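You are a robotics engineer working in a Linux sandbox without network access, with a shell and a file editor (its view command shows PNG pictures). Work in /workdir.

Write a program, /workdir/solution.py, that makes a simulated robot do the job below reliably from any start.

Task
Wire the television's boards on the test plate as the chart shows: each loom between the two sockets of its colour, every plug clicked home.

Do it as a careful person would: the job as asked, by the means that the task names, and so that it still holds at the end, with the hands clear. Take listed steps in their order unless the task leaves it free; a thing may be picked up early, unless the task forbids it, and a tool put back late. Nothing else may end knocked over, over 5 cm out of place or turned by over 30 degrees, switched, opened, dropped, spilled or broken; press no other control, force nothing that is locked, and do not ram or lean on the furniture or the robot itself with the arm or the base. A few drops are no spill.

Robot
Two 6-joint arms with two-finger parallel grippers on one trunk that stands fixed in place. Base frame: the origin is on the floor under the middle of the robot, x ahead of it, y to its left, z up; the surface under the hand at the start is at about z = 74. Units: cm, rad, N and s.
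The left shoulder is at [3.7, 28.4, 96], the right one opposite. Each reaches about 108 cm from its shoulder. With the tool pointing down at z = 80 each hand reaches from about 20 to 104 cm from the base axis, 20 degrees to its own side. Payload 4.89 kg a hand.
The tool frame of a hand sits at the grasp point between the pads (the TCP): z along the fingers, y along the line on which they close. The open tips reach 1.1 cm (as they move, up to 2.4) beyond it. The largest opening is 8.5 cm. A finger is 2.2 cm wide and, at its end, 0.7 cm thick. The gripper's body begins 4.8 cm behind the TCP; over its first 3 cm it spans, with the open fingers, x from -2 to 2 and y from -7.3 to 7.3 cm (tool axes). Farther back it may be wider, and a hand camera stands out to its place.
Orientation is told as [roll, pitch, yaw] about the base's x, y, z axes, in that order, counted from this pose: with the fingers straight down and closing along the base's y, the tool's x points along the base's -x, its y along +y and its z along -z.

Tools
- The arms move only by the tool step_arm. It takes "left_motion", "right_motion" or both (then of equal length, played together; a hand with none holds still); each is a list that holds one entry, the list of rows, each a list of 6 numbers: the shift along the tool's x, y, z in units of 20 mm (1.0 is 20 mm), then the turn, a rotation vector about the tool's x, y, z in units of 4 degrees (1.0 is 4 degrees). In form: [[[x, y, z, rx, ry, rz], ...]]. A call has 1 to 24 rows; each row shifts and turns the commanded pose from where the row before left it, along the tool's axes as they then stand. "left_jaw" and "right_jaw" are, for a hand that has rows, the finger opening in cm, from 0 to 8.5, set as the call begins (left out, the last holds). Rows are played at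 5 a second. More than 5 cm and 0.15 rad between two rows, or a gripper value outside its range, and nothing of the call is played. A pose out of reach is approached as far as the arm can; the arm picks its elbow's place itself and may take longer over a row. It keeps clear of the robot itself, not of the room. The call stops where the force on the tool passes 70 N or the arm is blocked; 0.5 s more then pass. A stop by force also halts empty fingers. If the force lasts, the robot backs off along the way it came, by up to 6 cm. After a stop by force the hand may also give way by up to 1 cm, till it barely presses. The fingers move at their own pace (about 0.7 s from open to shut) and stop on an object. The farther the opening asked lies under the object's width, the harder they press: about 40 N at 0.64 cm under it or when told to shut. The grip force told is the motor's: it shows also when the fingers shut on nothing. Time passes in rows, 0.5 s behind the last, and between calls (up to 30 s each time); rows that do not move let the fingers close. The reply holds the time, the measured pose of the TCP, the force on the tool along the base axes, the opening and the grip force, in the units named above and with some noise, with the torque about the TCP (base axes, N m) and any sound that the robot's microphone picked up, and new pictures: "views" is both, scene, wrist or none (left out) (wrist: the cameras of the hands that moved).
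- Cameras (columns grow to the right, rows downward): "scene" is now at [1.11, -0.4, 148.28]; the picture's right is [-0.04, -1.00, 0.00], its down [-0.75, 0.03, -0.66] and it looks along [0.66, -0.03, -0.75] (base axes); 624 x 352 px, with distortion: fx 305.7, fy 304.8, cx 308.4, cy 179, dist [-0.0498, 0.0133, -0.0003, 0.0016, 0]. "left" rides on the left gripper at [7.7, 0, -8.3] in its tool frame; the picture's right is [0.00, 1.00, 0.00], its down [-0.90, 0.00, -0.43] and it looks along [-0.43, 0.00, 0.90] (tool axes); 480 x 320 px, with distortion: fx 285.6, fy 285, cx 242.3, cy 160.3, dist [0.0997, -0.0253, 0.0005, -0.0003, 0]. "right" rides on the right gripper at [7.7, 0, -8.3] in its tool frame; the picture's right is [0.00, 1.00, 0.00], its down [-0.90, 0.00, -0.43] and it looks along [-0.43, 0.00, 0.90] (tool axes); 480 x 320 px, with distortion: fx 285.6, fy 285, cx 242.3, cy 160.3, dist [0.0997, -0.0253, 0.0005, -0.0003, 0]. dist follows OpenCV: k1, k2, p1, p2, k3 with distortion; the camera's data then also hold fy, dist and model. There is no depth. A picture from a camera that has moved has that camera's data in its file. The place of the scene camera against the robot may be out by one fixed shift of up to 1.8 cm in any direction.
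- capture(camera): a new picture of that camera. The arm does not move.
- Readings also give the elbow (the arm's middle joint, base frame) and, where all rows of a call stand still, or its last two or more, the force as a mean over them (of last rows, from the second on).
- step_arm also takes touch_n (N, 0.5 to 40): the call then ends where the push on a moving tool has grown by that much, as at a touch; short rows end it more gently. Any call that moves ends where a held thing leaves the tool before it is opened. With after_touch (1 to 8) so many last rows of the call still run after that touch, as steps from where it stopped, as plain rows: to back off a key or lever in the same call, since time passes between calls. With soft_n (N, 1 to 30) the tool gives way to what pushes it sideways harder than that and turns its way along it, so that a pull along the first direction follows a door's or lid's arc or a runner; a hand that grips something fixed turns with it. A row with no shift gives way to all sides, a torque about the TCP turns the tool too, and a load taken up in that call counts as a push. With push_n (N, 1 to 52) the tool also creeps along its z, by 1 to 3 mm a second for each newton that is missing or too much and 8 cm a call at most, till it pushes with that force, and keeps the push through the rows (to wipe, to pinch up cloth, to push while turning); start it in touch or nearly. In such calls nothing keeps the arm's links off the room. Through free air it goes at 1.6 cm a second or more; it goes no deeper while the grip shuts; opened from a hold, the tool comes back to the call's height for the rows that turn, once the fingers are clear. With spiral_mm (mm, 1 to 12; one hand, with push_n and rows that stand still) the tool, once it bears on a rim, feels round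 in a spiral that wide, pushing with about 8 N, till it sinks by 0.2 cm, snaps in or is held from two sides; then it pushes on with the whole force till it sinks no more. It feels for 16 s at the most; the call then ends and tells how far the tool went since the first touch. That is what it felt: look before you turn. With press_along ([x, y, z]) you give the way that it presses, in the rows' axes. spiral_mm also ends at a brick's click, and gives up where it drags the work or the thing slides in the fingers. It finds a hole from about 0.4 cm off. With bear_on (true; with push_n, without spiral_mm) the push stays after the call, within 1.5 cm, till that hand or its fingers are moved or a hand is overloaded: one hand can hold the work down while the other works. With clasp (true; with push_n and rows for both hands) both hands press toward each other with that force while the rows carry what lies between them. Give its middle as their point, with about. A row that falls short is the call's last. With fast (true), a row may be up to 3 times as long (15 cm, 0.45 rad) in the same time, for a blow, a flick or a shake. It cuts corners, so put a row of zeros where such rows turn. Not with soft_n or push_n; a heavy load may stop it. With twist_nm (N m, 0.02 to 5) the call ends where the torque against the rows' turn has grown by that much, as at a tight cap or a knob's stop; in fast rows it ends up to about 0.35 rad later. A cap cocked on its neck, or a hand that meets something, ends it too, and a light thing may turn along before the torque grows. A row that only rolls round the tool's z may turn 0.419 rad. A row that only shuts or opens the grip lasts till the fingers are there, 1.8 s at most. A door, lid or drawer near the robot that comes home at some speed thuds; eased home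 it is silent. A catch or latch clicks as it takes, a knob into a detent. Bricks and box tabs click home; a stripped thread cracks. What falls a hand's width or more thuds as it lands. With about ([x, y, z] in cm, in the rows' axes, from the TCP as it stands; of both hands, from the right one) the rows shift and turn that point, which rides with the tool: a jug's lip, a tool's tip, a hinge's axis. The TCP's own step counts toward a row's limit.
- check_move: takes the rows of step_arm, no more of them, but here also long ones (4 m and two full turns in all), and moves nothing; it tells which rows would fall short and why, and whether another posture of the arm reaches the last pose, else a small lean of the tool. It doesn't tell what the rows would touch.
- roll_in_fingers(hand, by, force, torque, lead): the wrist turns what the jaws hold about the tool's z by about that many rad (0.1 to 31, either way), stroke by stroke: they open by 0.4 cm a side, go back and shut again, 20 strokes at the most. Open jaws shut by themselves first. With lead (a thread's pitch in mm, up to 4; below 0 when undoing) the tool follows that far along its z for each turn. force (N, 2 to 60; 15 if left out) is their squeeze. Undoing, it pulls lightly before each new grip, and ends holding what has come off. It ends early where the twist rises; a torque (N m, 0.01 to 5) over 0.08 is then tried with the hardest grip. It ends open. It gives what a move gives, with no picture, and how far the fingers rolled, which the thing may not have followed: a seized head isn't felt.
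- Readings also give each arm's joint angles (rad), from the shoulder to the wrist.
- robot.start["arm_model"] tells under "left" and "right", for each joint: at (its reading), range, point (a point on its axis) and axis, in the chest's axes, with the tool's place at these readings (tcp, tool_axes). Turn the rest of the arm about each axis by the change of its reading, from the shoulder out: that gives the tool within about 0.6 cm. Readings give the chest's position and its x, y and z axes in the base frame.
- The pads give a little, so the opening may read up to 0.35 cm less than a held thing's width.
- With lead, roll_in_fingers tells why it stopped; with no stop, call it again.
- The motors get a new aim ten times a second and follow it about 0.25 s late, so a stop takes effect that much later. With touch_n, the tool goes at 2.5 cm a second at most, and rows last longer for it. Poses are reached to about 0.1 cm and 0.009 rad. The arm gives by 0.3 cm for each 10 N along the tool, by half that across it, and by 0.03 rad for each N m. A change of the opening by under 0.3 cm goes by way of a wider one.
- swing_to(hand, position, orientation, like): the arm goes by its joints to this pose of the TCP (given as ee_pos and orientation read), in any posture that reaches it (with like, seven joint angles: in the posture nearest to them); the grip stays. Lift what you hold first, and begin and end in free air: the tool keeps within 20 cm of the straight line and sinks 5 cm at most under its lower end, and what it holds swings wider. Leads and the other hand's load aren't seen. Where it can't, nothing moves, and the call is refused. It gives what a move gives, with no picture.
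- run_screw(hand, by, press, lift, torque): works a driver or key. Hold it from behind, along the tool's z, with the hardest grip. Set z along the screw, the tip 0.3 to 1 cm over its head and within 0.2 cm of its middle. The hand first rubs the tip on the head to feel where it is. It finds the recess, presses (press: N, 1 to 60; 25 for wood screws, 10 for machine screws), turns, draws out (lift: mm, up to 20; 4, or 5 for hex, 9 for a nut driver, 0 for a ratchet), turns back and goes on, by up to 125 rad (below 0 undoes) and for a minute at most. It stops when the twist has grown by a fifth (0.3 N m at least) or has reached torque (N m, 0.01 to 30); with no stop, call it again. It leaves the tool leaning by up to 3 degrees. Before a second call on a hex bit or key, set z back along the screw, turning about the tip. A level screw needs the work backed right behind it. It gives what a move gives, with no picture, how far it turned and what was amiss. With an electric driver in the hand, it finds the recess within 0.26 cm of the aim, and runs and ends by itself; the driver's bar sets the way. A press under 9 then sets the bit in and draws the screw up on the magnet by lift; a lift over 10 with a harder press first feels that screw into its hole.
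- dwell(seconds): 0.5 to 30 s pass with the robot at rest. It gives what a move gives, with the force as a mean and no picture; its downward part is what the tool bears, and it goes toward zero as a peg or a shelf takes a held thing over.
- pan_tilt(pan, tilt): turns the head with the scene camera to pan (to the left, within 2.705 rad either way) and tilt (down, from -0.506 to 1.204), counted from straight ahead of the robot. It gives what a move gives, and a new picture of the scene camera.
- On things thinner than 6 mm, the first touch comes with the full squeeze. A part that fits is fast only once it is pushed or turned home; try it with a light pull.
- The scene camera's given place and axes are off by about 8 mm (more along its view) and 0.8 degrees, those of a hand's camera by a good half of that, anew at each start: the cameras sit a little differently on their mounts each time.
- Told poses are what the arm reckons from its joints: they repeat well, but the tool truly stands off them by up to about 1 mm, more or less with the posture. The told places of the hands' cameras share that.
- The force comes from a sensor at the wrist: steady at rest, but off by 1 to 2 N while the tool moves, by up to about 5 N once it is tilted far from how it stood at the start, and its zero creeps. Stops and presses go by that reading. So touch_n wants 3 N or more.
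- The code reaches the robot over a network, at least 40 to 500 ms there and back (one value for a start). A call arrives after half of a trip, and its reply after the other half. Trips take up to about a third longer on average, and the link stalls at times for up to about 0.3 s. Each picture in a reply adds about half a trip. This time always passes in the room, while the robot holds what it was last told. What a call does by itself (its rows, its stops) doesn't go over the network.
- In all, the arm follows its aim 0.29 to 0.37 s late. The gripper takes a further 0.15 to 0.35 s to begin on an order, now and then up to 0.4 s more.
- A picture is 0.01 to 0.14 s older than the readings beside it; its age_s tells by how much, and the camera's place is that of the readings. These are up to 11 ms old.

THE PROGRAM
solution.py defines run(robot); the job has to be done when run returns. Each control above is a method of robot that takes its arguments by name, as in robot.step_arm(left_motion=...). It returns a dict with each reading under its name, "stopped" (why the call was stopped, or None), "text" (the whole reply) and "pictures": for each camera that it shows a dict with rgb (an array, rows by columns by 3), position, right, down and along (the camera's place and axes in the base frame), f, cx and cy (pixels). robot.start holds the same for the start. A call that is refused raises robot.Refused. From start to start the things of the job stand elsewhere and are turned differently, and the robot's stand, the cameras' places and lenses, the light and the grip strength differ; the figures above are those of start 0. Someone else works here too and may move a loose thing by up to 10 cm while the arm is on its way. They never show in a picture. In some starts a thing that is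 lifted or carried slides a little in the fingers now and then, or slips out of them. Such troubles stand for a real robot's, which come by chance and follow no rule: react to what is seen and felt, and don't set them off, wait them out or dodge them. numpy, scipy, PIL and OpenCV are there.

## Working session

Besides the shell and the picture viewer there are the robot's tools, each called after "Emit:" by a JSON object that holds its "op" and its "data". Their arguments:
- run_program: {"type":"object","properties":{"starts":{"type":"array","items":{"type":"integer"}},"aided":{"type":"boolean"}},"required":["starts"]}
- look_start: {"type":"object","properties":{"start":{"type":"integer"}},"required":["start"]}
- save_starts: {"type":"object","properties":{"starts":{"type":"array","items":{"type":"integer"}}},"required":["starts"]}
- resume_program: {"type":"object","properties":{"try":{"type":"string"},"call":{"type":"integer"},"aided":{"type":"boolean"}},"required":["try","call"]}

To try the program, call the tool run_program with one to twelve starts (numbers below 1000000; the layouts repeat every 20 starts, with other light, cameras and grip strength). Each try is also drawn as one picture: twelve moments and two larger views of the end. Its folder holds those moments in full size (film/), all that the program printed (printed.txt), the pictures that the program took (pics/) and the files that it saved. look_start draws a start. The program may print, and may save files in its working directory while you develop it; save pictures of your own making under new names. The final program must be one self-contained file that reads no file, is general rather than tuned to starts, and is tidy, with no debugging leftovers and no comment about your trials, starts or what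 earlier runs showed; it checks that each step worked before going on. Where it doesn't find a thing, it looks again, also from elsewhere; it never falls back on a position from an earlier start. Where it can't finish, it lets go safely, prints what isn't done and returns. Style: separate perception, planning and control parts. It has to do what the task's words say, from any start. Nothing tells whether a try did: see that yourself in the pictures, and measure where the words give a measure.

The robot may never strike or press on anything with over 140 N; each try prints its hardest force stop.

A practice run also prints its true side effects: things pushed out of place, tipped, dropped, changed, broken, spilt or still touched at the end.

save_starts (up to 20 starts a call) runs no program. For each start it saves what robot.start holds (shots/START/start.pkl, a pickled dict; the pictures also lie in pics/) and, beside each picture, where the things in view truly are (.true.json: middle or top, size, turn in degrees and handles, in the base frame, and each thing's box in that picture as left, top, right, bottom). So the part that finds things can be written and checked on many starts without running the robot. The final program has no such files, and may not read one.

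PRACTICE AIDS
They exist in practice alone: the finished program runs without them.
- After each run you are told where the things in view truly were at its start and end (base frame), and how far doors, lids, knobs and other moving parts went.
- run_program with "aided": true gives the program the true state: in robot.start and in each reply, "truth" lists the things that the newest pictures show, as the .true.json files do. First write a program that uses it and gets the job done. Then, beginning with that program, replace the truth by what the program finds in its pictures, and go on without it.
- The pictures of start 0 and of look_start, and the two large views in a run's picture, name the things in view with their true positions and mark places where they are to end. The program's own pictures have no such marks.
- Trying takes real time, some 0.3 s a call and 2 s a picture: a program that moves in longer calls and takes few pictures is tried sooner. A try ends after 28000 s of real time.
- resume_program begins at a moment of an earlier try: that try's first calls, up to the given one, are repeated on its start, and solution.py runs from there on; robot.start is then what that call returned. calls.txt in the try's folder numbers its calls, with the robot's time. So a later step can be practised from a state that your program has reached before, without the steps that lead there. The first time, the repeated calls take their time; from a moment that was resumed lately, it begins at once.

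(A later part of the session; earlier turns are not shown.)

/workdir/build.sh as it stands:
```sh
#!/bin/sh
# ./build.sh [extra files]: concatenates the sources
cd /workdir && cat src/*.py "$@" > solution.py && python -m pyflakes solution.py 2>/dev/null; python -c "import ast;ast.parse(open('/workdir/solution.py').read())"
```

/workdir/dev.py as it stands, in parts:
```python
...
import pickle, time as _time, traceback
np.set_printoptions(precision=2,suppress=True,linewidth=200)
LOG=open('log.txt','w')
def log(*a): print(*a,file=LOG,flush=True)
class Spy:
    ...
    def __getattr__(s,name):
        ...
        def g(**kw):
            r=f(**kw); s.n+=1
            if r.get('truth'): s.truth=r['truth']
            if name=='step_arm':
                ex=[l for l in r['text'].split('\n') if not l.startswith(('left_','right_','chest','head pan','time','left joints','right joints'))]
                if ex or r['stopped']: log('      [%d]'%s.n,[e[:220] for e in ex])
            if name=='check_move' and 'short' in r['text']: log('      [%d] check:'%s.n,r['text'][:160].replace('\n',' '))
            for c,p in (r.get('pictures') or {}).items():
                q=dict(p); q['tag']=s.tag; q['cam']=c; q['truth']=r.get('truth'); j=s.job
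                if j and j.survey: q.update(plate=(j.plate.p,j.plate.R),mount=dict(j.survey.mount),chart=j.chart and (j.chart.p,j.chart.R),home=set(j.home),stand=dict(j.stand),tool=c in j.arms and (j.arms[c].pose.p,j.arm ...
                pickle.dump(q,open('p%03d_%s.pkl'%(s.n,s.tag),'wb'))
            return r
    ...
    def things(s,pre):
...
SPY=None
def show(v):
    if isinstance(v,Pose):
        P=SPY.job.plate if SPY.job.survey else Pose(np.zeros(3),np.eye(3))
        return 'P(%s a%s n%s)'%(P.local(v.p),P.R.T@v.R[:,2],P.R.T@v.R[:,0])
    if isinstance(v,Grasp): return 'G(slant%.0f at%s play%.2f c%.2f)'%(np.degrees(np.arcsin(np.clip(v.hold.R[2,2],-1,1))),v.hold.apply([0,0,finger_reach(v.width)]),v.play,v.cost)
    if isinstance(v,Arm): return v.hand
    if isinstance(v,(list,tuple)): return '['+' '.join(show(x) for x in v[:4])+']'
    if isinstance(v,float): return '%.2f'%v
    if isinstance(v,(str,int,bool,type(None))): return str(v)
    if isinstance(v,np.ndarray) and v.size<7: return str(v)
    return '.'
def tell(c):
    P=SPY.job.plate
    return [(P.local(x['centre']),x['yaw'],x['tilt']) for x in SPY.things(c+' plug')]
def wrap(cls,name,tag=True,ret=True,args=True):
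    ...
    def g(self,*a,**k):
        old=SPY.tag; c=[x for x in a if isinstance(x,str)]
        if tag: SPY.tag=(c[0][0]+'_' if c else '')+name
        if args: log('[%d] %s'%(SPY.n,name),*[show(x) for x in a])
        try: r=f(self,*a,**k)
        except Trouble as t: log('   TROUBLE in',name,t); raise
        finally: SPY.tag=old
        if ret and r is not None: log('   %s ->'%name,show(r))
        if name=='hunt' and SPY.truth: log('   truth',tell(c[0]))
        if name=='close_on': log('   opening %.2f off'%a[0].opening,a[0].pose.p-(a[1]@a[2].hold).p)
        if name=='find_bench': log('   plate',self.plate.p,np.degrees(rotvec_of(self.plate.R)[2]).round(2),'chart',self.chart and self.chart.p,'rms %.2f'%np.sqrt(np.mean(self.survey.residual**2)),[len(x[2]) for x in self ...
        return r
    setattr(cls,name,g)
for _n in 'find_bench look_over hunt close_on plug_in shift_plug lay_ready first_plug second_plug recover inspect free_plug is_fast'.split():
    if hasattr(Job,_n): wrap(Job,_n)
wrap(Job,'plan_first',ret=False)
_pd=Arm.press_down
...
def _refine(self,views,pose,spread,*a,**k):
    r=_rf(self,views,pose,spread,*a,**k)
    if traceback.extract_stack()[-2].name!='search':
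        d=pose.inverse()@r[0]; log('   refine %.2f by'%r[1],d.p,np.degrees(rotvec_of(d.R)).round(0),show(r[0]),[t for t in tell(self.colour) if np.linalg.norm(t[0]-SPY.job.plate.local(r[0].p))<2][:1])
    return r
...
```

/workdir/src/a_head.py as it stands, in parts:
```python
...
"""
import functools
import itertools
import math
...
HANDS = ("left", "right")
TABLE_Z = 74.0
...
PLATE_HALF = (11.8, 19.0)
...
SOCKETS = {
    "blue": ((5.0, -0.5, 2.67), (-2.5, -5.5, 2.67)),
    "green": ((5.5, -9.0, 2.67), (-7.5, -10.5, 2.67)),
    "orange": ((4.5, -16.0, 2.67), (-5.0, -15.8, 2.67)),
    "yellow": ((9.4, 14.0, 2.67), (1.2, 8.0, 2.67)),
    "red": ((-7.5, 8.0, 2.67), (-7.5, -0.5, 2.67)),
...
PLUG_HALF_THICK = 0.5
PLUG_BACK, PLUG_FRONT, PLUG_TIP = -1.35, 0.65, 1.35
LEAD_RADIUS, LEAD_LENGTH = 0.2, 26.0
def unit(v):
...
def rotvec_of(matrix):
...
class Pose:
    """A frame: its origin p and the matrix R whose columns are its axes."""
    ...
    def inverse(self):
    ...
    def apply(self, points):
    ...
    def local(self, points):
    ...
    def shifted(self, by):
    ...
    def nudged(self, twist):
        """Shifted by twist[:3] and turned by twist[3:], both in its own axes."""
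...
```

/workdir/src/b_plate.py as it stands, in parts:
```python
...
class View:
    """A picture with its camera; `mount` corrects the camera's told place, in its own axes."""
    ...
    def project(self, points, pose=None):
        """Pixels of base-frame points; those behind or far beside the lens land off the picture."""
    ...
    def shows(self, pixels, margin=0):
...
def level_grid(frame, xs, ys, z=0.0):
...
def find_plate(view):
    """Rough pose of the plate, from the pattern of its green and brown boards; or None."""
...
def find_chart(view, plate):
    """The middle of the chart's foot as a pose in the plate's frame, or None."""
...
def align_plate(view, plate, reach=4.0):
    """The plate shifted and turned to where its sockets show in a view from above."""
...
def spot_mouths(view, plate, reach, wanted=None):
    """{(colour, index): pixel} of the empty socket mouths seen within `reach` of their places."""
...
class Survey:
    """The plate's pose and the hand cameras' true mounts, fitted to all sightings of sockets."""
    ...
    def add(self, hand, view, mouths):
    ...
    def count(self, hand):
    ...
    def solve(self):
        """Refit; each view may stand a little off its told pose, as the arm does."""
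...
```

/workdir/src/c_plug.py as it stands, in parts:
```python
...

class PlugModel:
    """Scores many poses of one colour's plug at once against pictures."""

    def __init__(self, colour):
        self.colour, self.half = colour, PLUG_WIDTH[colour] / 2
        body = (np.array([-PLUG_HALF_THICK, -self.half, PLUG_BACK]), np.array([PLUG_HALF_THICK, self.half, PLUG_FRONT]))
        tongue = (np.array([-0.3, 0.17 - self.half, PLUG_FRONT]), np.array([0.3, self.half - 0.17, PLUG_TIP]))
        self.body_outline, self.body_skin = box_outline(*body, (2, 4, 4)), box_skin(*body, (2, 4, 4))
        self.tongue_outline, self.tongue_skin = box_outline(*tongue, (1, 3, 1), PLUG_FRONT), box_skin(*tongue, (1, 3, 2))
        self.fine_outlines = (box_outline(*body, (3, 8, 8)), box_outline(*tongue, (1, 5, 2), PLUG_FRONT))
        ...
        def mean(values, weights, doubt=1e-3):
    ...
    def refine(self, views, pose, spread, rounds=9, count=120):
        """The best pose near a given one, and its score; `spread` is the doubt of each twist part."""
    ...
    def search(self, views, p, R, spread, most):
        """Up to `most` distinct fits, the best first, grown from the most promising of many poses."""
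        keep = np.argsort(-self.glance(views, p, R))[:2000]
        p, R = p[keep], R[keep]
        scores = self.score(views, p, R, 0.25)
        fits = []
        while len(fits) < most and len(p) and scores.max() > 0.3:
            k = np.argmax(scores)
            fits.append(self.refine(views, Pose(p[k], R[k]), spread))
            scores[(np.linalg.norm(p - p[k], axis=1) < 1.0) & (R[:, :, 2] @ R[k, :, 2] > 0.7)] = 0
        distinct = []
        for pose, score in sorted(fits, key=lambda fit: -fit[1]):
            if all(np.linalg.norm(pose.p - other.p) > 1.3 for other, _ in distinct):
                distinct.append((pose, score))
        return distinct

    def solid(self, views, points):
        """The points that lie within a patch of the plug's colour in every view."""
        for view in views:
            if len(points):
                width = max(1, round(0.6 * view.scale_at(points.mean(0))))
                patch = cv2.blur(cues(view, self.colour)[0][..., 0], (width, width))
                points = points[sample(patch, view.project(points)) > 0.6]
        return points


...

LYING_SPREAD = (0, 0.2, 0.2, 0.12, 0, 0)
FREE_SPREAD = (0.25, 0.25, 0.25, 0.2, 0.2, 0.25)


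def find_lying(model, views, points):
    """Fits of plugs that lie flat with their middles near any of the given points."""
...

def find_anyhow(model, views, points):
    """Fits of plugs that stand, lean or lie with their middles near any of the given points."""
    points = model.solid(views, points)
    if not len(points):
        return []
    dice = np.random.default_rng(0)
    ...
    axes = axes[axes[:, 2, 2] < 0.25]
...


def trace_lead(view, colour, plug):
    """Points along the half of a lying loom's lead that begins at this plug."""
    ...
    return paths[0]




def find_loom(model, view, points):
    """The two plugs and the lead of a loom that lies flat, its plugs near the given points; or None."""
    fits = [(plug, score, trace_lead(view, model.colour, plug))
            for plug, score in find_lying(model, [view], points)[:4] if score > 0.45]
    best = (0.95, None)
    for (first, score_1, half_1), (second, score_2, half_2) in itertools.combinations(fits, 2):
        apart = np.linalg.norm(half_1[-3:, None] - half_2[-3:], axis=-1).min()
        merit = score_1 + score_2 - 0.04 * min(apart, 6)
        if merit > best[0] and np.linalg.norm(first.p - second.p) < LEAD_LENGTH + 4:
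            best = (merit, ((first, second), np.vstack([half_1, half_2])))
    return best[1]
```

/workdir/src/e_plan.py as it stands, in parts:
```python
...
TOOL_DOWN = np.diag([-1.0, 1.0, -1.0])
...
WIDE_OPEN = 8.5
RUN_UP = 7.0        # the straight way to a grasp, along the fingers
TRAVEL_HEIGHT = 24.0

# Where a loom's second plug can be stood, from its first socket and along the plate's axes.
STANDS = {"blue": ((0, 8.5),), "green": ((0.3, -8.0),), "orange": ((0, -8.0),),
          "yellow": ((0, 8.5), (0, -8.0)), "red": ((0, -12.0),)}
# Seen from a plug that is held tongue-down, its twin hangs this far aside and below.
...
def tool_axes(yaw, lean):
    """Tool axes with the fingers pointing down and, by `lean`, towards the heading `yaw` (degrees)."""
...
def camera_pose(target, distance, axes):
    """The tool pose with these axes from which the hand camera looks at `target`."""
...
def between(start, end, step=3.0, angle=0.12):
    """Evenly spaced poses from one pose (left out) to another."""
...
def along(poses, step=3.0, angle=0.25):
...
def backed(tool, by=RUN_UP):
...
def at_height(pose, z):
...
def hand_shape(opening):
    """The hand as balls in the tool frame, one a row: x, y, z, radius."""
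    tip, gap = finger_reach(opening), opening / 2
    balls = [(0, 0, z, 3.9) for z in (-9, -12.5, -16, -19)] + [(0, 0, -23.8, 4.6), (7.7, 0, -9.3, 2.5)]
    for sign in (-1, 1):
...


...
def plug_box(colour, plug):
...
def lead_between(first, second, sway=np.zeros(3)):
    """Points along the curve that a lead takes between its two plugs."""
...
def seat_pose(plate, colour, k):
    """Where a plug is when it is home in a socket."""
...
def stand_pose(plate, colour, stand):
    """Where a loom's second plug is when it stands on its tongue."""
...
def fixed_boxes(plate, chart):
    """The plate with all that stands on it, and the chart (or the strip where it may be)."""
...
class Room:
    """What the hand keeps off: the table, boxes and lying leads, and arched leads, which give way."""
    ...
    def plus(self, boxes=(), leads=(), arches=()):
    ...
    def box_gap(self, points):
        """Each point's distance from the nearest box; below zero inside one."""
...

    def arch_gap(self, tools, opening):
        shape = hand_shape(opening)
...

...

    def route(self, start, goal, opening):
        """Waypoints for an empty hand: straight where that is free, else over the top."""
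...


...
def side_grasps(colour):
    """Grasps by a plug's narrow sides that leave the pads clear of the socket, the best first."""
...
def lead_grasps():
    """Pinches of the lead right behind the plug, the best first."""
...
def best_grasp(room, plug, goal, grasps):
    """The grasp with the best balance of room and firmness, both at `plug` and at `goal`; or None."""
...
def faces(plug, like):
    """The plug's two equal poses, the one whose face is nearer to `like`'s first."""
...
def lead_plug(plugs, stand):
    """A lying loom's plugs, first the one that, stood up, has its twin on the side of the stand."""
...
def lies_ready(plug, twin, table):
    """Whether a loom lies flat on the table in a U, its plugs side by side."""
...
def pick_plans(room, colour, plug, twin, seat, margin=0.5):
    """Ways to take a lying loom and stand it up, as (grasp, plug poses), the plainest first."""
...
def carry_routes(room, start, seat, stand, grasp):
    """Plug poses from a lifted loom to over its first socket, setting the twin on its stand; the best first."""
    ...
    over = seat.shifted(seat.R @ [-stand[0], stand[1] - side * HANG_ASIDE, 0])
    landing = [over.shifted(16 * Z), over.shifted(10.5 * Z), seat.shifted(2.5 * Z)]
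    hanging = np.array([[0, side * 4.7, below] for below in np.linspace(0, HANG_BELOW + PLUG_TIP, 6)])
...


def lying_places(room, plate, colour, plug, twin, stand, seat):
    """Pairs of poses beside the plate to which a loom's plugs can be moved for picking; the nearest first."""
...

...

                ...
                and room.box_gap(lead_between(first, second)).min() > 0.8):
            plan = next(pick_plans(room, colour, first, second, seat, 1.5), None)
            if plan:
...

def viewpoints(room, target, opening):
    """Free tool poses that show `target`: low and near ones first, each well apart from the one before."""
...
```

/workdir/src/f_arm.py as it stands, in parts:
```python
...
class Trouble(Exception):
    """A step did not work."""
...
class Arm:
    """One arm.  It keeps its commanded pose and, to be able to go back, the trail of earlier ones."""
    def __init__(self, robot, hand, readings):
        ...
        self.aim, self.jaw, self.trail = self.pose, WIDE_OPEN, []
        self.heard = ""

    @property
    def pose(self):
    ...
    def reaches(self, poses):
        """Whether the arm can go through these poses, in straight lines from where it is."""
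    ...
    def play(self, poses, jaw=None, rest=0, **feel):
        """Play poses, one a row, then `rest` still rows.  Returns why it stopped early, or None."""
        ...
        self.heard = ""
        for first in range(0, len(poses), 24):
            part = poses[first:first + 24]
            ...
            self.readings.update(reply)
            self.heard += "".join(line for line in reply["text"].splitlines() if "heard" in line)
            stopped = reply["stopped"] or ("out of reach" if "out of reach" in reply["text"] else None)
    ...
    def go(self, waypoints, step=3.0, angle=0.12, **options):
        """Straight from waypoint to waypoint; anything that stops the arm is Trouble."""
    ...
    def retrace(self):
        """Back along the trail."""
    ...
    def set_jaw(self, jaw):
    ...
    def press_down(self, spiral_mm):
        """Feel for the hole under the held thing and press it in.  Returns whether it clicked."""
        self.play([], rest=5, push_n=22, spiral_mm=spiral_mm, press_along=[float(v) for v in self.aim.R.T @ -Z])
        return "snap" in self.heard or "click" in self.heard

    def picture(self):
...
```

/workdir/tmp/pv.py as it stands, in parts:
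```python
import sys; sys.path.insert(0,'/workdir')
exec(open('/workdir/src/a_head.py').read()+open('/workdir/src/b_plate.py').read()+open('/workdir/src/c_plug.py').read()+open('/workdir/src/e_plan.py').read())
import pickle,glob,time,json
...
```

```bash
cd /workdir && python - <<'EOF'
s=open('src/c_plug.py').read()
old=s[s.index("def find_anyhow("):s.index("def trace_lead")]
new='''def find_anyhow(model, views, points, is_free):
    """Fits of plugs that stand, lean or lie, the best first; one of three or more views may miss a plug.

    `points` are the places to try; `is_free` tells which places can hold a plug's middle.
    """
    dice, fits = np.random.default_rng(0), []
    for pair in itertools.combinations(views, 2):
        places = model.solid(pair, points)
        places = places[is_free(places)] if len(places) else places
        if not len(places):
            continue
        axes = Rotation.from_quat(dice.normal(size=(min(150000, 600 * len(places)), 4))).as_matrix()
        axes = axes[axes[:, 2, 2] < 0.25]
        for plug, score in model.search(pair, places[dice.integers(len(places), size=len(axes))], axes, FREE_SPREAD, 8):
            if len(views) > 2 and score > 0.45:
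                plug, score = model.refine(model.clearest(views, plug), plug, NEAR_SPREAD)
            if score > 0.45 and plug.R[2, 2] < 0.45 and is_free(plug.p[None])[0]:
                fits.append((plug, score))
    return distinct_fits(fits)


def height_in_socket(model, view, seat):
    """How far above `seat` the plug in a socket stands, and how well it shows there."""
    heights = np.arange(-0.2, 1.1, 0.05)
    scores = model.score([view], seat.p + np.outer(heights, Z), np.tile(seat.R, (len(heights), 1, 1)), 0.1)
    return float(heights[np.argmax(scores)]), float(scores.max())


'''
s=s.replace(old,new)
old=s[s.index("        distinct = []\n"):s.index("    def solid(self")]
new='''        return distinct_fits(fits)

    def clearest(self, views, plug):
        """The views but for the one that shows the plug worst."""
        return sorted(views, key=lambda view: -self.score([view], plug.p[None], plug.R[None], 0.15)[0])[:-1]

'''
s=s.replace(old,new)
s=s.replace('''class PlugModel:
''','''def distinct_fits(fits):
    """The best of (pose, score) pairs at each place, the best first."""
    kept = []
    for pose, score in sorted(fits, key=lambda fit: -fit[1]):
        if all(np.linalg.norm(pose.p - other.p) > 1.3 for other, _ in kept):
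            kept.append((pose, score))
    return kept


class PlugModel:
''')
s=s.replace('''LYING_SPREAD = (0, 0.2, 0.2, 0.12, 0, 0)
FREE_SPREAD = (0.25, 0.25, 0.25, 0.2, 0.2, 0.25)
''','''# The doubt of a plug's pose, along and about its own axes, where a fit begins.
LYING_SPREAD = (0, 0.2, 0.2, 0.12, 0, 0)
FREE_SPREAD = (0.25, 0.25, 0.25, 0.2, 0.2, 0.25)
NEAR_SPREAD = (0.12, 0.12, 0.12, 0.1, 0.1, 0.15)
HELD_SPREAD = (0.005, 0.08, 0.3, 0.08, 0.002, 0.01)
SURE_FIT, FAIR_FIT = 0.55, 0.49


@dataclass(frozen=True)
class Loom:
    """A loom that is not plugged in: its two plugs, points along its lead, and how well it was seen."""
    plugs: tuple
    lead: np.ndarray
    merit: float
''')
old=s[s.index("def find_loom("):]
new='''def find_loom(model, view, points):
    """The loom that lies flat with its plugs near the given points, or None."""
    fits = [(plug, score, trace_lead(view, model.colour, plug))
            for plug, score in find_lying(model, [view], points)[:4] if score > 0.45]
    looms = []
    for (first, score_1, half_1), (second, score_2, half_2) in itertools.combinations(fits, 2):
        apart = np.linalg.norm(half_1[-3:, None] - half_2[-3:], axis=-1).min()
        merit = (score_1 + score_2) / 2 - 0.015 * min(apart, 6)
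        if merit > FAIR_FIT and np.linalg.norm(first.p - second.p) < LEAD_LENGTH + 4:
            looms.append(Loom((first, second), np.vstack([half_1, half_2]), merit))
    return max(looms, key=lambda loom: loom.merit, default=None)
'''
s=s.replace(old,new)
open('src/c_plug.py','w').write(s)

s=open('src/e_plan.py').read()
s=s.replace('''(0, 0, -23.8, 4.6), (7.7, 0, -9.3, 2.5)]''','''(0, 0, -23.8, 4.6)]
    balls += [(8.0, 0, -9.5, 2.1), (5.0, 0, -10, 1.2), (-5.0, 0, -8.5, 2.2)]  # the camera, its stalk, the block opposite''')
s=s.replace('''"orange": ((0, -8.0),),
          "yellow": ((0, 8.5), (0, -8.0)), "red": ((0, -12.0),)}''','''"orange": ((0, -8.8),),
          "yellow": ((0, 8.5), (0, -8.0)), "red": ((0, -9.0),)}''')
old=s[s.index("    def arch_gap(self"):s.index("    def route(self")]
new='''    def arch_gaps(self, tools, opening):
        shape = hand_shape(opening)
        return np.array([np.min(self.arch_tree.query(tool.apply(shape[:, :3]))[0] - shape[:, 3]) for tool in tools])

    def brush(self, tools, opening):
        """How much the hand comes among the arches on its way through these poses."""
        return float(np.maximum(1.5 - self.arch_gaps(tools, opening), 0).sum())

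    def free(self, tools, opening, margin):
        return self.arch_gaps(tools, opening).min() > margin and self.gap(tools, opening) > margin

    def way_out(self, tool, opening):
        """Waypoints that draw the hand back, first sideways where it stands in an arch."""
        def trouble(way):
            tools = along([tool] + way, 1.5)[2:]
            return self.brush(tools, opening) + 0.05 * len(tools) + 5 * max(0.5 - self.gap(tools, opening), 0)

        clear, far = backed(tool, 3.5), backed(tool, RUN_UP + 2)
        return min(([clear, clear.nudged([0, aside, 0, 0, 0, 0]), far.nudged([0, aside, 0, 0, 0, 0])]
                    for aside in (0, -5, 5)), key=trouble)

'''
s=s.replace(old,new)
s=s.replace("landing = [over.shifted(16 * Z), over.shifted(10.5 * Z), seat.shifted(2.5 * Z)]","landing = [over.shifted(16 * Z), over.shifted(3.5 * Z), seat.shifted(HOVER * Z)]")
s=s.replace("TRAVEL_HEIGHT = 24.0\n","HOVER = 2.5         # a held plug waits this high over its seat\nTRAVEL_HEIGHT = 24.0\n")
s=s.replace('''def lying_places(''','''def fetch_route(room, plug, seat, grasp):
    """Plug poses from where a loom's second plug stands to over its socket."""
    def trouble(route):
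        poses = along(route, 1.5)
        tools = [pose @ grasp.hold for pose in poses]
        gap = min(room.gap(tools, grasp.width), room.box_gap(np.array([pose.apply(PLUG_TIP * Z) for pose in poses])).min())
        return room.brush(tools, grasp.width) + 0.05 * len(poses) + 10 * max(0.8 - gap, 0)

    routes = []
    for rise, back, share in itertools.product((0.5, 3, 6), (0, 2), (0, 0.6, 1)):
        top = max(seat.p[2] + HOVER, plug.p[2] + 1.5) + rise
        corner = seat.shifted(seat.R @ [back, share * seat.local(plug.p)[1], 0])
        routes.append([at_height(plug, top), at_height(corner, top), seat.shifted(HOVER * Z)])
    return min(routes, key=trouble)


def lying_places(''')
open('src/e_plan.py','w').write(s)

s=open('src/f_arm.py').read()
s=s.replace('''        self.heard = ""

    @property''','''        self.heard = []

    @property''')
s=s.replace('''        self.heard = ""
        for first''','''        for first''')
s=s.replace('''self.heard += "".join(line for line in reply["text"].splitlines() if "heard" in line)''','''self.heard += [line for line in reply["text"].splitlines() if "heard" in line]''')
s=s.replace('''        self.play([], rest=5, push_n''','''        before = len(self.heard)
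        self.play([], rest=5, push_n''').replace('''return "snap" in self.heard or "click" in self.heard''','''return any("snap" in sound or "click" in sound for sound in self.heard[before:])''')
open('src/f_arm.py','w').write(s)
EOF
cat > src/g_job.py <<'EOF'


# =============================================================================================
# THE JOB
# =============================================================================================

# Views of the sockets for the left hand, mirrored for the right: target, distance, yaw, lean.
SURVEY_VIEWS = (((0, 4, 2.5), 30, 0, 0), ((-4, 6, 2.5), 18, 0, 30),
                ((2, 6, 2.5), 19, -35, 0), ((0, 7, 2.5), 20, 90, -55))
LOOKING_JAW = 4.0


class Bench:
    """What is known of the plate, the chart and the looms."""

    def __init__(self, plate, chart):
        self.survey, self.chart = Survey(plate), chart
        self.home = set()   # (colour, index) of the sockets with a plug clicked home
        self.lying = {}     # colour: the Loom, while neither plug is home
        self.loose = {}     # colour: the pose of the other plug, while one is home
        self.sway = {}      # colour: the side to which its arch leans

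    @property
    def plate(self):
        return self.survey.plate

    def seat(self, colour, k):
        return seat_pose(self.plate, colour, k)

    def empty(self, colour):
        return [k for k in (0, 1) if (colour, k) not in self.home]

    def room(self, without=None):
        """All that is in the way, but for the loose parts of the loom `without`."""
        boxes = fixed_boxes(self.plate, self.chart) + [plug_box(colour, self.seat(colour, k)) for colour, k in self.home]
        leads, arches = [], []
        for colour in SOCKETS:
            empty = self.empty(colour)
            if colour == without:
                continue
            if not empty:
                sway = 6 * self.sway.get(colour, 0) * self.plate.R[:, 1]
                arches.append(lead_between(self.seat(colour, 0), self.seat(colour, 1), sway))
            elif len(empty) == 1 and colour in self.loose:
                boxes.append(plug_box(colour, self.loose[colour]))
                arches.append(lead_between(self.seat(colour, 1 - empty[0]), self.loose[colour]))
            elif colour in self.lying:
                boxes += [plug_box(colour, plug) for plug in self.lying[colour].plugs]
                leads.append(self.lying[colour].lead)
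        return Room(self.plate.p[2], boxes, leads, arches)


class Job:
    def __init__(self, robot):
        self.robot, self.bench = robot, None
        readings = dict(robot.start)
        self.arms = {hand: Arm(robot, hand, readings) for hand in HANDS}
        self.models = {colour: PlugModel(colour) for colour in SOCKETS}
        self.worker = {colour: self.arm_for(pair[0][1]) for colour, pair in SOCKETS.items()}
        self.last_held = {}

    def arm_for(self, side):
        return self.arms["left" if side > 0 else "right"]

    # ----- moving an empty hand -------------------------------------------------------------

    def park(self, arm):
        spot = Pose(np.array([50, 56 * arm.side, TABLE_Z + 34]), TOOL_DOWN)
        if arm.aim.gap(spot)[0] > 1:
            arm.go([at_height(arm.aim, max(arm.aim.p[2], TABLE_Z + TRAVEL_HEIGHT + 4)), spot], jaw=WIDE_OPEN)

    def way_to(self, arm, goal, jaw):
        """Waypoints to a pose, once the other arm is out of the way."""
        self.park(self.arm_for(-arm.side))
        return self.bench.room().route(arm.aim, goal, max(jaw, arm.jaw))

    def travel(self, arm, goal, jaw):
        arm.go(self.way_to(arm, goal, jaw), jaw=jaw, rest=2)

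    def withdraw(self, arm, jaw):
        """Open the fingers and draw the hand back."""
        arm.set_jaw(jaw)
        arm.go(self.bench.room().way_out(arm.aim, jaw), step=1.2)

    # ----- looking --------------------------------------------------------------------------

    def view(self, arm):
        return View(arm.picture(), self.bench.survey.mount[arm.hand])

    def view_from(self, arm, pose, jaw=WIDE_OPEN):
        self.travel(arm, pose, jaw)
        return self.view(arm)

    def views_from(self, arm, poses, jaw):
        """Views from those of the poses that are in reach."""
        for pose in poses:
            if arm.reaches(self.way_to(arm, pose, jaw)):
                yield self.view_from(arm, pose, jaw)

    def find_bench(self):
        """Find the plate and the chart, then fix the plate and the hand cameras by the sockets."""
        for arm in self.arms.values():
            self.park(arm)
        pan, tilt = self.robot.start["head pan, tilt"]
        for to_left, down in ((0, 0), (0, -0.15), (0.4, 0), (-0.4, 0), (0, 0.2)):
            scene = View(self.robot.pan_tilt(pan=pan + to_left, tilt=tilt + down)["pictures"]["scene"])
            plate = find_plate(scene)
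            if plate:
                self.bench = Bench(plate, find_chart(scene, plate))
                if self.bench.chart:
                    break
        if not self.bench:
            raise Trouble("the test plate is nowhere to be seen")
        survey = self.bench.survey
        for arm in self.arms.values():
            for k, (target, distance, yaw, lean) in enumerate(SURVEY_VIEWS):
                target = survey.plate.apply(np.multiply(target, [1, arm.side, 1]))
                view = self.view_from(arm, camera_pose(target, distance, tool_axes(yaw * arm.side, lean)))
                plate = align_plate(view, survey.plate, 7) if k == 0 else survey.plate
                if not survey.sightings:
                    survey.plate = plate
                survey.add(arm.hand, view, spot_mouths(view, plate, 0.9))
                survey.solve()
            if survey.count(arm.hand) < 2:
                raise Trouble(f"the {arm.hand} hand's camera does not make out the sockets")

    def look_over(self, arm, x=-4, y=28):
        """Note the looms that lie flat on the table on this arm's side of the plate."""
        bench = self.bench
        target = bench.plate.apply([x, y * arm.side, PLUG_HALF_THICK])
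        view = self.view_from(arm, camera_pose(target, 40, tool_axes(90 * arm.side, -25.5)))
        points = level_grid(Pose(target, bench.plate.R), np.arange(-32, 32, 0.3), np.arange(-24, 24, 0.3))
        points = points[view.shows(view.project(points), 8)]
        points = points[np.any(abs(bench.plate.local(points)[:, :2]) > PLATE_HALF, axis=1)]
        for colour, model in self.models.items():
            loom = find_loom(model, view, points) if len(bench.empty(colour)) == 2 else None
            known = bench.lying.get(colour)
            if loom and (not known or self.worker[colour] is arm or loom.merit > known.merit):
                bench.lying[colour], self.worker[colour] = loom, arm

    def loose_plugs(self, colour, views, centre, reach):
        """Fits of this colour's loose plugs within `reach` of `centre`."""
        room, steps = self.bench.room(colour), np.arange(-reach, reach, 0.3)
        ground = Pose(np.append(centre[:2], room.table), np.eye(3))
        points = np.vstack([level_grid(ground, steps, steps, z).reshape(-1, 3) for z in np.arange(0.5, 6.5, 0.3)])
        return find_anyhow(self.models[colour], views, points, lambda places: room.box_gap(places) > 0.33)

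    def look_closely(self, arm, colour, centre):
        """The loose plug at about `centre`, or None, and the views that show it."""
        views = []
        for view in self.views_from(arm, viewpoints(self.bench.room(), centre, LOOKING_JAW), LOOKING_JAW):
            views.append(view)
            fits = [fit for fit in self.loose_plugs(colour, views, centre, 4) if fit[1] > FAIR_FIT]
            if len(views) == 3 or (fits and fits[0][1] > SURE_FIT):
                return (fits[0][0] if fits else None), views
        return None, views

    def search(self, arm, colour, centres, wanted):
        """Loose plugs in any attitude, sought from high up round one centre after another."""
        found = []
        for centre in centres:
            centre = np.append(centre[:2], self.bench.plate.p[2] + 2)
            poses = [camera_pose(centre, 35, tool_axes(yaw, 3)) for yaw in (-75, -25, 25, 75)]
            fits = self.loose_plugs(colour, list(self.views_from(arm, poses, WIDE_OPEN)), centre, 15)
            found = distinct_fits(found + [fit for fit in fits if fit[1] > FAIR_FIT])[:wanted]
            if len(found) == wanted and found[-1][1] > SURE_FIT:
                break
        if len(found) < wanted:
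            raise Trouble("a plug is nowhere to be seen")
        return [plug for plug, _ in found]

    def find_loose_loom(self, colour):
        """The two plugs of a loom that is not plugged in."""
        bench, arm = self.bench, self.worker[colour]
        before = bench.lying.pop(colour, None)
        self.look_over(arm)
        if colour not in bench.lying and colour not in self.last_held and not before:
            self.look_over(self.arm_for(-arm.side))
        if colour not in bench.lying:
            centres = [plug.p for plug in before.plugs[:1]] if before else []
            centres = [self.last_held[colour]] + centres if colour in self.last_held else centres
            centres += [bench.plate.apply([x, y * arm.side, 0]) for y in (30, 5) for x in (-14, 10)]
            plugs = self.search(arm, colour, centres, 2)
            bench.lying[colour] = Loom(tuple(plugs), lead_between(*plugs), FAIR_FIT)
        return bench.lying[colour].plugs

    def inspect(self):
        """Look at all sockets; those whose plugs are not down in them no longer count as done."""
        bench = self.bench
        for arm in self.arms.values():
            sockets = [(colour, k) for colour, k in bench.home if self.worker[colour] is arm]
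            target = bench.plate.apply([0, 8 * arm.side, 3])
            poses = [camera_pose(target, 33, tool_axes(yaw, 12)) for yaw in (-20, 20)] if sockets else []
            views = list(self.views_from(arm, poses, WIDE_OPEN))
            mouths = set().union(*(spot_mouths(view, bench.plate, 0.4, sockets) for view in views))
            for colour, k in sockets:
                seen = [height_in_socket(self.models[colour], view, bench.seat(colour, k)) for view in views]
                heights = [height for height, score in seen if score > FAIR_FIT]
                if (colour, k) in mouths or min(heights, default=0) > 0.3:
                    bench.home.remove((colour, k))
                    bench.loose[colour] = bench.seat(colour, k).shifted(0.7 * Z)

    # ----- handling -------------------------------------------------------------------------

    def close_on(self, arm, plug, grasp):
        """From the start of the run-up, take a plug."""
        tool = plug @ grasp.hold
        arm.go([backed(tool, 1.5)], step=1.5, jaw=grasp.jaw, rest=2)
        arm.play(between(arm.aim, tool, 0.3), touch_n=6)
        if arm.pose.gap(tool)[0] > 0.45:
            raise Trouble("the fingers met something short of the plug")
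        arm.set_jaw(0)
        arm.trail = []
        if not -0.45 < arm.opening - grasp.width < 0.3:
            raise Trouble(f"the fingers shut to {arm.opening:.1f} cm on a width of {grasp.width:.1f} cm")

    def plug_in(self, arm, colour, k, grasp):
        """Click the held plug, which hangs over its socket, home."""
        model, seat, held = self.models[colour], self.bench.seat(colour, k), grasp.hold.inverse()
        for spiral_mm, ahead in ((4, 0), (6, 0), (6, 0.3), (6, -0.3)):
            arm.go([seat.shifted(HOVER * Z) @ held.inverse()], step=1, rest=2)
            if arm.opening < grasp.width - 0.6:
                raise Trouble("the plug has slipped out of the fingers")
            seen, score = model.refine([self.view(arm)], arm.pose @ held, HELD_SPREAD)
            if score > FAIR_FIT:
                held = arm.pose.inverse() @ seen
            arm.go([seat.shifted(0.9 * Z + ahead * X) @ held.inverse()], step=1, rest=2)
            if not arm.press_down(spiral_mm):
                height, score = height_in_socket(model, self.view(arm), seat)
                if height > 0.12 or score < FAIR_FIT or (arm.pose @ held).p[2] > seat.p[2] + 0.15:
                    continue
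            self.bench.home.add((colour, k))
            return
        raise Trouble("the plug does not click home")

    def shift_plug(self, arm, colour, plug, goal, room):
        """Move a plug by its lead to where it can be taken better.  Returns whether that could be tried."""
        for start in faces(plug, goal):
            grasp = best_grasp(room.plus([plug_box(colour, plug)]), start, goal, lead_grasps())
            if not grasp:
                continue
            top = max(start.p[2], goal.p[2]) + 1.0
            while room.box_gap(np.array([at_height(pose, top).p for pose in along([start, goal], 1.0)])).min() < 0.9:
                top += 1.0
            tool, *path = (pose @ grasp.hold for pose in (start, at_height(start, top), at_height(goal, top), goal))
            if arm.reaches(self.way_to(arm, backed(tool), grasp.jaw) + [tool] + path):
                self.travel(arm, backed(tool), grasp.jaw)
                self.close_on(arm, start, grasp)
                arm.go(path[:2], step=1.0, angle=0.08)
                arm.play(between(arm.aim, path[2], 0.3), touch_n=6)
                self.withdraw(arm, grasp.jaw + 0.4)
                return True
        return False

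    def lay_ready(self, arm, colour, plugs, stand):
        """Move a loom that cannot be taken as it lies."""
        room, refused = self.bench.room(colour), []
        for goals, (grasp, rise) in lying_places(room, self.bench.plate, colour, *plugs, stand):
            if any(distance < 3 and angle < 0.2 for distance, angle in map(goals[0].gap, refused)):
                continue
            outwards = 1.5 * unit((goals[0].p - [0, 28 * arm.side, 0]) * [1, 1, 0])
            tools = [pose @ grasp.hold for pose in [goals[0].shifted(outwards), goals[0].shifted(-outwards), *rise]]
            if arm.reaches(self.way_to(arm, backed(tools[0]), grasp.jaw) + tools):
                break
            refused.append(goals[0])
        else:
            raise Trouble("there is no free place to take the loom from")
        plugs = list(plugs)
        for k in sorted((0, 1), key=lambda k: -np.linalg.norm(goals[k].p - plugs[1 - k].p)):
            distance, angle = plugs[k].gap(goals[k])
            if distance > 0.6 or angle > 0.2:
                if self.shift_plug(arm, colour, plugs[k], goals[k], room.plus([plug_box(colour, plugs[1 - k])])):
                    plugs[k] = goals[k]

    def choose_stand(self, colour):
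        """The first of the places for a loom's second plug from which it could be taken again."""
        room, seat = self.bench.room(colour), self.bench.seat(colour, 1)
        for stand in STANDS[colour]:
            if best_grasp(room, stand_pose(self.bench.plate, colour, stand), seat, side_grasps(colour)):
                return stand
        return STANDS[colour][0]

    def plan_first(self, arm, colour, plug, twin, stand):
        """(grasp, tool poses that stand the loom up, tool poses that carry it), all in reach; or None."""
        room, seat = self.bench.room(colour), self.bench.seat(colour, 0)
        if not lies_ready(plug, twin, room.table):
            return None
        for grasp, rise in pick_plans(room, colour, plug, twin, seat):
            tool = plug @ grasp.hold
            way_in = self.way_to(arm, backed(tool), grasp.jaw) + [tool]
            routes = carry_routes(room, rise[-1], seat, stand, grasp)
            rise = [pose @ grasp.hold for pose in rise]
            for route in routes[:4] if arm.reaches(way_in + rise) else ():
                route = [pose @ grasp.hold for pose in route]
                if arm.reaches(way_in + rise + route):
                    return grasp, rise, route
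        return None

    def first_plug(self, colour):
        """Take a loom from the table, stand one plug beside the far socket and click the other into it."""
        bench, model = self.bench, self.models[colour]
        plugs = self.find_loose_loom(colour)
        arm, stand = self.worker[colour], self.choose_stand(colour)
        plug, twin = lead_plug(plugs, stand)
        plan = self.plan_first(arm, colour, plug, twin, stand)
        if plan:
            view = self.view_from(arm, backed(plug @ plan[0].hold), 6.0)
            (plug, score), (twin, _) = (model.refine([view], pose, LYING_SPREAD) for pose in (plug, twin))
            if score < FAIR_FIT:
                raise Trouble("the loom is no longer where it was")
            plan = self.plan_first(arm, colour, plug, twin, stand)
        if not plan:
            self.lay_ready(arm, colour, (plug, twin), stand)
            return
        grasp, rise, route = plan
        self.close_on(arm, plug, grasp)
        try:
            arm.go(rise[:2], step=1.0, angle=0.08)
            arm.go(rise[2:] + route[:3], step=2.0, angle=0.08, rest=5)
            arm.go(route[3:], step=1.0)
            self.plug_in(arm, colour, 0, grasp)
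        finally:
            self.last_held[colour] = arm.aim.p
        bench.loose[colour], bench.sway[colour] = stand_pose(bench.plate, colour, stand), math.copysign(1, stand[1])
        self.withdraw(arm, grasp.jaw)

    def plan_second(self, arm, colour, plug, seat):
        """(the plug's pose by the face that suits, grasp, tool poses to over the socket), all in reach; or None."""
        room = self.bench.room(colour)
        for pose in faces(plug, seat):
            grasp = best_grasp(room, pose, seat, side_grasps(colour))
            if grasp:
                tool, *route = (at @ grasp.hold for at in [pose] + fetch_route(room, pose, seat, grasp))
                if arm.reaches(self.way_to(arm, backed(tool), grasp.jaw) + [tool] + route):
                    return pose, grasp, route
        return None

    def second_plug(self, colour):
        """Fetch a loom's loose plug and click it into the empty socket."""
        bench, model, arm = self.bench, self.models[colour], self.worker[colour]
        k = bench.empty(colour)[0]
        seat, other = bench.seat(colour, k), bench.seat(colour, 1 - k)
        plug, views = self.look_closely(arm, colour, bench.loose[colour].p)
        if not plug:
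            centres = [(other.p + bench.loose[colour].p) / 2] + [other.p + 14 * way for way in (-X, Y, -Y, X)]
            bench.loose[colour], = self.search(arm, colour, centres, 1)
            return
        bench.loose[colour] = plug
        plan = self.plan_second(arm, colour, plug, seat)
        if plan:
            views.append(self.view_from(arm, backed(plan[0] @ plan[1].hold), LOOKING_JAW))
            plug, score = model.refine(views if len(views) == 3 else model.clearest(views, plug), plug, NEAR_SPREAD)
            if score < FAIR_FIT:
                raise Trouble("the second plug is no longer where it was")
            plan = self.plan_second(arm, colour, plug, seat)
        if not plan:
            goal = stand_pose(bench.plate, colour, self.choose_stand(colour))
            if not self.shift_plug(arm, colour, plug, goal, bench.room(colour)):
                raise Trouble("the second plug cannot be taken")
            bench.loose[colour] = goal
            return
        plug, grasp, route = plan
        self.close_on(arm, plug, grasp)
        arm.go(route, step=1.2, angle=0.08)
        self.plug_in(arm, colour, k, grasp)
        self.withdraw(arm, grasp.jaw)

    def recover(self):
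        """After a failed step: put back what is held and draw the hand away."""
        for arm in self.arms.values():
            with contextlib.suppress(Trouble):
                if arm.jaw == 0 and arm.opening > 0.2:
                    arm.retrace()
            with contextlib.suppress(Trouble):
                if arm.jaw == 0 or arm.aim.p[2] < TABLE_Z + 8:
                    self.withdraw(arm, arm.jaw or min(max(arm.opening + 1.0, 2.0), WIDE_OPEN))

    def wire(self, colour):
        for _ in range(6):
            empty = self.bench.empty(colour)
            if not empty:
                return
            try:
                (self.first_plug if len(empty) == 2 else self.second_plug)(colour)
            except Trouble as trouble:
                print(f"{colour}: {trouble}")
                self.recover()

    def do(self):
        self.find_bench()
        for _ in range(1):
            for colour in SOCKETS:
                self.wire(colour)
            self.inspect()
        for arm in self.arms.values():
            self.park(arm)


def run(robot):
    job = Job(robot)
    job.do()
    print("not done:", [(colour, k) for colour in SOCKETS for k in job.bench.empty(colour)])
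EOF
python - <<'EOF'
s=open('/workdir/src/a_head.py').read()
s=s.replace("import functools\n","import contextlib\nimport functools\n")
open('/workdir/src/a_head.py','w').write(s)
s=open('/workdir/src/e_plan.py').read()
s=s.replace("def lying_places(room, plate, colour, plug, twin, stand, seat):","def lying_places(room, plate, colour, plug, twin, stand):").replace("first, second, seat, 1.5)","first, second, seat_pose(plate, colour, 0), 1.5)")
open('/workdir/src/e_plan.py','w').write(s)
s=open('/workdir/dev.py').read()
s=s.replace("j=s.job\n","j=s.job; b=j and j.bench\n").replace("if j and j.survey: q.update(plate=(j.plate.p,j.plate.R),mount=dict(j.survey.mount),chart=j.chart and (j.chart.p,j.chart.R),home=set(j.home),stand=dict(j.stand),","if b: q.update(plate=(b.plate.p,b.plate.R),mount=dict(b.survey.mount),chart=b.chart and (b.chart.p,b.chart.R),home=set(b.home),sway=dict(b.sway),loose={k:(v.p,v.R) for k,v in b.loose.items()},")
s=s.replace("SPY.job.plate if SPY.job.survey","SPY.job.bench.plate if SPY.job.bench").replace("SPY.job.plate","SPY.job.bench.plate")
s=s.replace("self.plate.p,np.degrees(rotvec_of(self.plate.R)[2]).round(2),'chart',self.chart and self.chart.p,'rms %.2f'%np.sqrt(np.mean(self.survey.residual**2)),[len(x[2]) for x in self.survey.sightings])","(b:=self.bench).plate.p,np.degrees(rotvec_of(b.plate.R)[2]).round(2),'chart',b.chart and b.chart.p,'rms %.2f'%np.sqrt(np.mean(b.survey.residual**2)),[len(x[2]) for x in b.survey.sightings])")
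s=s.replace("name=='hunt' and","name in('look_closely','search') and")
s=s.replace("'find_bench look_over hunt close_on plug_in shift_plug lay_ready first_plug second_plug recover inspect free_plug is_fast'","'find_bench look_closely search close_on plug_in shift_plug lay_ready first_plug second_plug recover inspect'")
s=s.replace("wrap(Job,'plan_first',ret=False)","""wrap(Job,'look_over',args=False)
_pf=Job.plan_first
def _plan_first(self,arm,c,plug,twin,stand):
    r=_pf(self,arm,c,plug,twin,stand); log('   plan_first',show(plug),'twin',plug.local(twin.p),stand,r and 'swing %.0f top %.0f'%(np.degrees(np.arccos(np.clip(plug.R[:,2]@(r[1][1]@r[0].hold.inverse()).R[:,0],-1,1))),r[2][0].p[2]-76)); return r
Job.plan_first=_plan_first
_his=height_in_socket
def height_in_socket(m,v,seat):
    r=_his(m,v,seat); log('   height',m.colour,SPY.job.bench.plate.local(seat.p)[:2],'%.2f %.2f'%r) if r[0]>0.12 or r[1]<0.5 or r[0]<-0.12 else 0; return r
""")
s=s.replace("if traceback.extract_stack()[-2].name!='search':","if traceback.extract_stack()[-2].name not in('search','find_anyhow'):")
s=s.replace("if ex or r['stopped']: log(","ex=[e for e in ex if not e.startswith(('the left tool went','the right tool went','heard: snap')) and 'it sank and bears' not in e]\n                if ex: log(")
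s=s.replace("[t for t in tell(self.colour) if","'truth',[t for t in tell(self.colour) if")
s=s.replace("return [(P.local(x['centre']),x['yaw'],x['tilt']) for x in SPY.things(c+' plug')]","return [T(P.local(x['centre']),x['yaw'],x['tilt']) for x in SPY.things(c+' plug')]").replace("def tell(c):","class T(tuple):\n    def __new__(c,*a): return tuple.__new__(c,a)\n    def __repr__(s): return '%s y%.0f t%.0f'%s\ndef tell(c):")
s=s.replace("np.set_printoptions(precision=2,suppress=True,linewidth=200)","np.set_printoptions(formatter={'float':lambda x:('%.2f'%x).replace('-0.00','0').replace('0.00','0')},linewidth=200)")
open('/workdir/dev.py','w').write(s)
EOF
./build.sh dev.py
```

```text
(no output)
```

Emit:
{"op": "run_program", "data": {"starts": [0,18], "aided": true}}

```text
start 0: the program ran to its end; ended at 488 s after 241 calls; force stops 0; side effects: none; picture: runs/021_start0/film.png
truly, at the start (base frame, cm): red loom middle [61.7, 23.3, 74.3]; red plug middle [61.9, 14.7, 74.5], turned -59.0 degrees; red plug middle [66.3, 16.0, 74.5], turned -121.0 degrees; yellow loom middle [75.0, 21.7, 74.3]; yellow plug middle [74.2, 13.1, 74.5], turned 69.0 degrees; yellow plug middle [78.7, 13.9, 74.5], turned 116.0 degrees; blue loom middle [70.9, -42.6, 74.3]; blue plug middle [68.6, -34.3, 74.5], turned 84.0 degrees; blue plug middle [73.2, -34.3, 74.5], turned 102.0 degrees; green loom middle [60.2, -30.0, 75.0]; green plug middle [53.9, -24.5, 74.5], turned 149.0 degrees; green plug middle [57.7, -21.9, 74.5], turned 164.0 degrees; orange loom middle [86.3, -47.6, 74.3]; orange plug middle [82.0, -40.2, 74.5], turned 26.0 degrees; orange plug middle [86.4, -39.0, 74.5], turned -101.0 degrees; screen cloth middle [85.9, 42.8, 75.3],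 its own corners [[74.1, 32.4, 74.1], [95.2, 32.4, 74.1], [96.9, 52.1, 74.4], [75.1, 52.6, 74.2]], 43% lying open
truly, at the end (base frame, cm): red loom middle [66.4, -7.7, 85.4]; red plug middle [66.0, -3.0, 77.2], turned 180.0 degrees; red plug middle [66.0, -11.5, 77.4], turned 180.0 degrees; yellow loom middle [78.2, 1.9, 84.5]; yellow plug middle [74.7, -2.9, 77.3], turned 180.0 degrees; yellow plug middle [82.9, 3.0, 77.3], turned -179.0 degrees; blue loom middle [74.2, -12.2, 84.6]; blue plug middle [78.5, -11.5, 77.3], turned -180.0 degrees; blue plug middle [71.0, -16.5, 77.2], turned -179.0 degrees; green loom middle [72.3, -21.3, 84.7]; green plug middle [66.0, -21.5, 77.3], turned 179.0 degrees; green plug middle [79.0, -20.0, 77.3], turned 179.0 degrees; orange loom middle [73.4, -28.6, 84.9]; orange plug middle [68.5, -26.8, 77.3], turned -179.0 degrees; orange plug middle [78.0, -27.0, 77.2], turned 180.0 degrees
not done: []

start 18: the program ran to its end; ended at 501 s after 237 calls; force stops 0; side effects: none; picture: runs/021_start18/film.png
truly, at the start (base frame, cm): red loom middle [57.3, 38.0, 74.3]; red plug middle [53.5, 30.3, 74.5], turned 65.0 degrees; red plug middle [57.2, 29.8, 74.5], turned -58.0 degrees; yellow loom middle [67.6, 36.1, 74.3]; yellow plug middle [69.6, 28.2, 74.5], turned -79.0 degrees; yellow plug middle [74.0, 29.7, 74.5], turned 129.0 degrees; blue loom middle [70.5, -32.4, 74.4]; blue plug middle [70.1, -23.9, 74.6], turned 76.0 degrees; blue plug middle [73.0, -24.5, 74.5], turned 76.0 degrees; green loom middle [64.8, -28.6, 74.5]; green plug middle [58.0, -22.9, 74.5], turned 54.0 degrees; green plug middle [62.1, -20.8, 74.5], turned 34.0 degrees; orange loom middle [84.1, -26.7, 74.3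]; orange plug middle [78.0, -20.7, 74.5], turned 41.0 degrees; orange plug middle [81.9, -18.4, 74.5], turned -86.0 degrees
truly, at the end (base frame, cm): red loom middle [61.2, 7.2, 85.4]; red plug middle [61.0, 12.0, 77.2], turned -179.0 degrees; red plug middle [61.0, 3.5, 77.3], turned -179.0 degrees; yellow loom middle [73.1, 16.7, 84.5]; yellow plug middle [69.7, 12.0, 77.2], turned -179.0 degrees; yellow plug middle [77.9, 18.0, 77.3], turned -179.0 degrees; blue loom middle [79.5, 4.8, 79.9]; blue plug middle [73.4, 3.5, 77.3], turned 179.0 degrees; blue plug middle [74.9, 11.6, 75.3], turned 148.0 degrees; green loom middle [67.8, -7.1, 84.7]; green plug middle [61.0, -6.5, 77.3], turned -180.0 degrees; green plug middle [74.0, -5.0, 77.2], turned -180.0 degrees; orange loom middle [84.1, -26.7, 74.3]; orange plug middle [78.0, -20.7, 74.5], turned 41.0 degrees; orange plug middle [81.9, -18.4, 74.5], turned -86.0 degrees
blue: the second plug cannot be taken
blue: the second plug cannot be taken
blue: the second plug cannot be taken
blue: the second plug cannot be taken
not done: [('blue', 1), ('orange', 0), ('orange', 1)]
```

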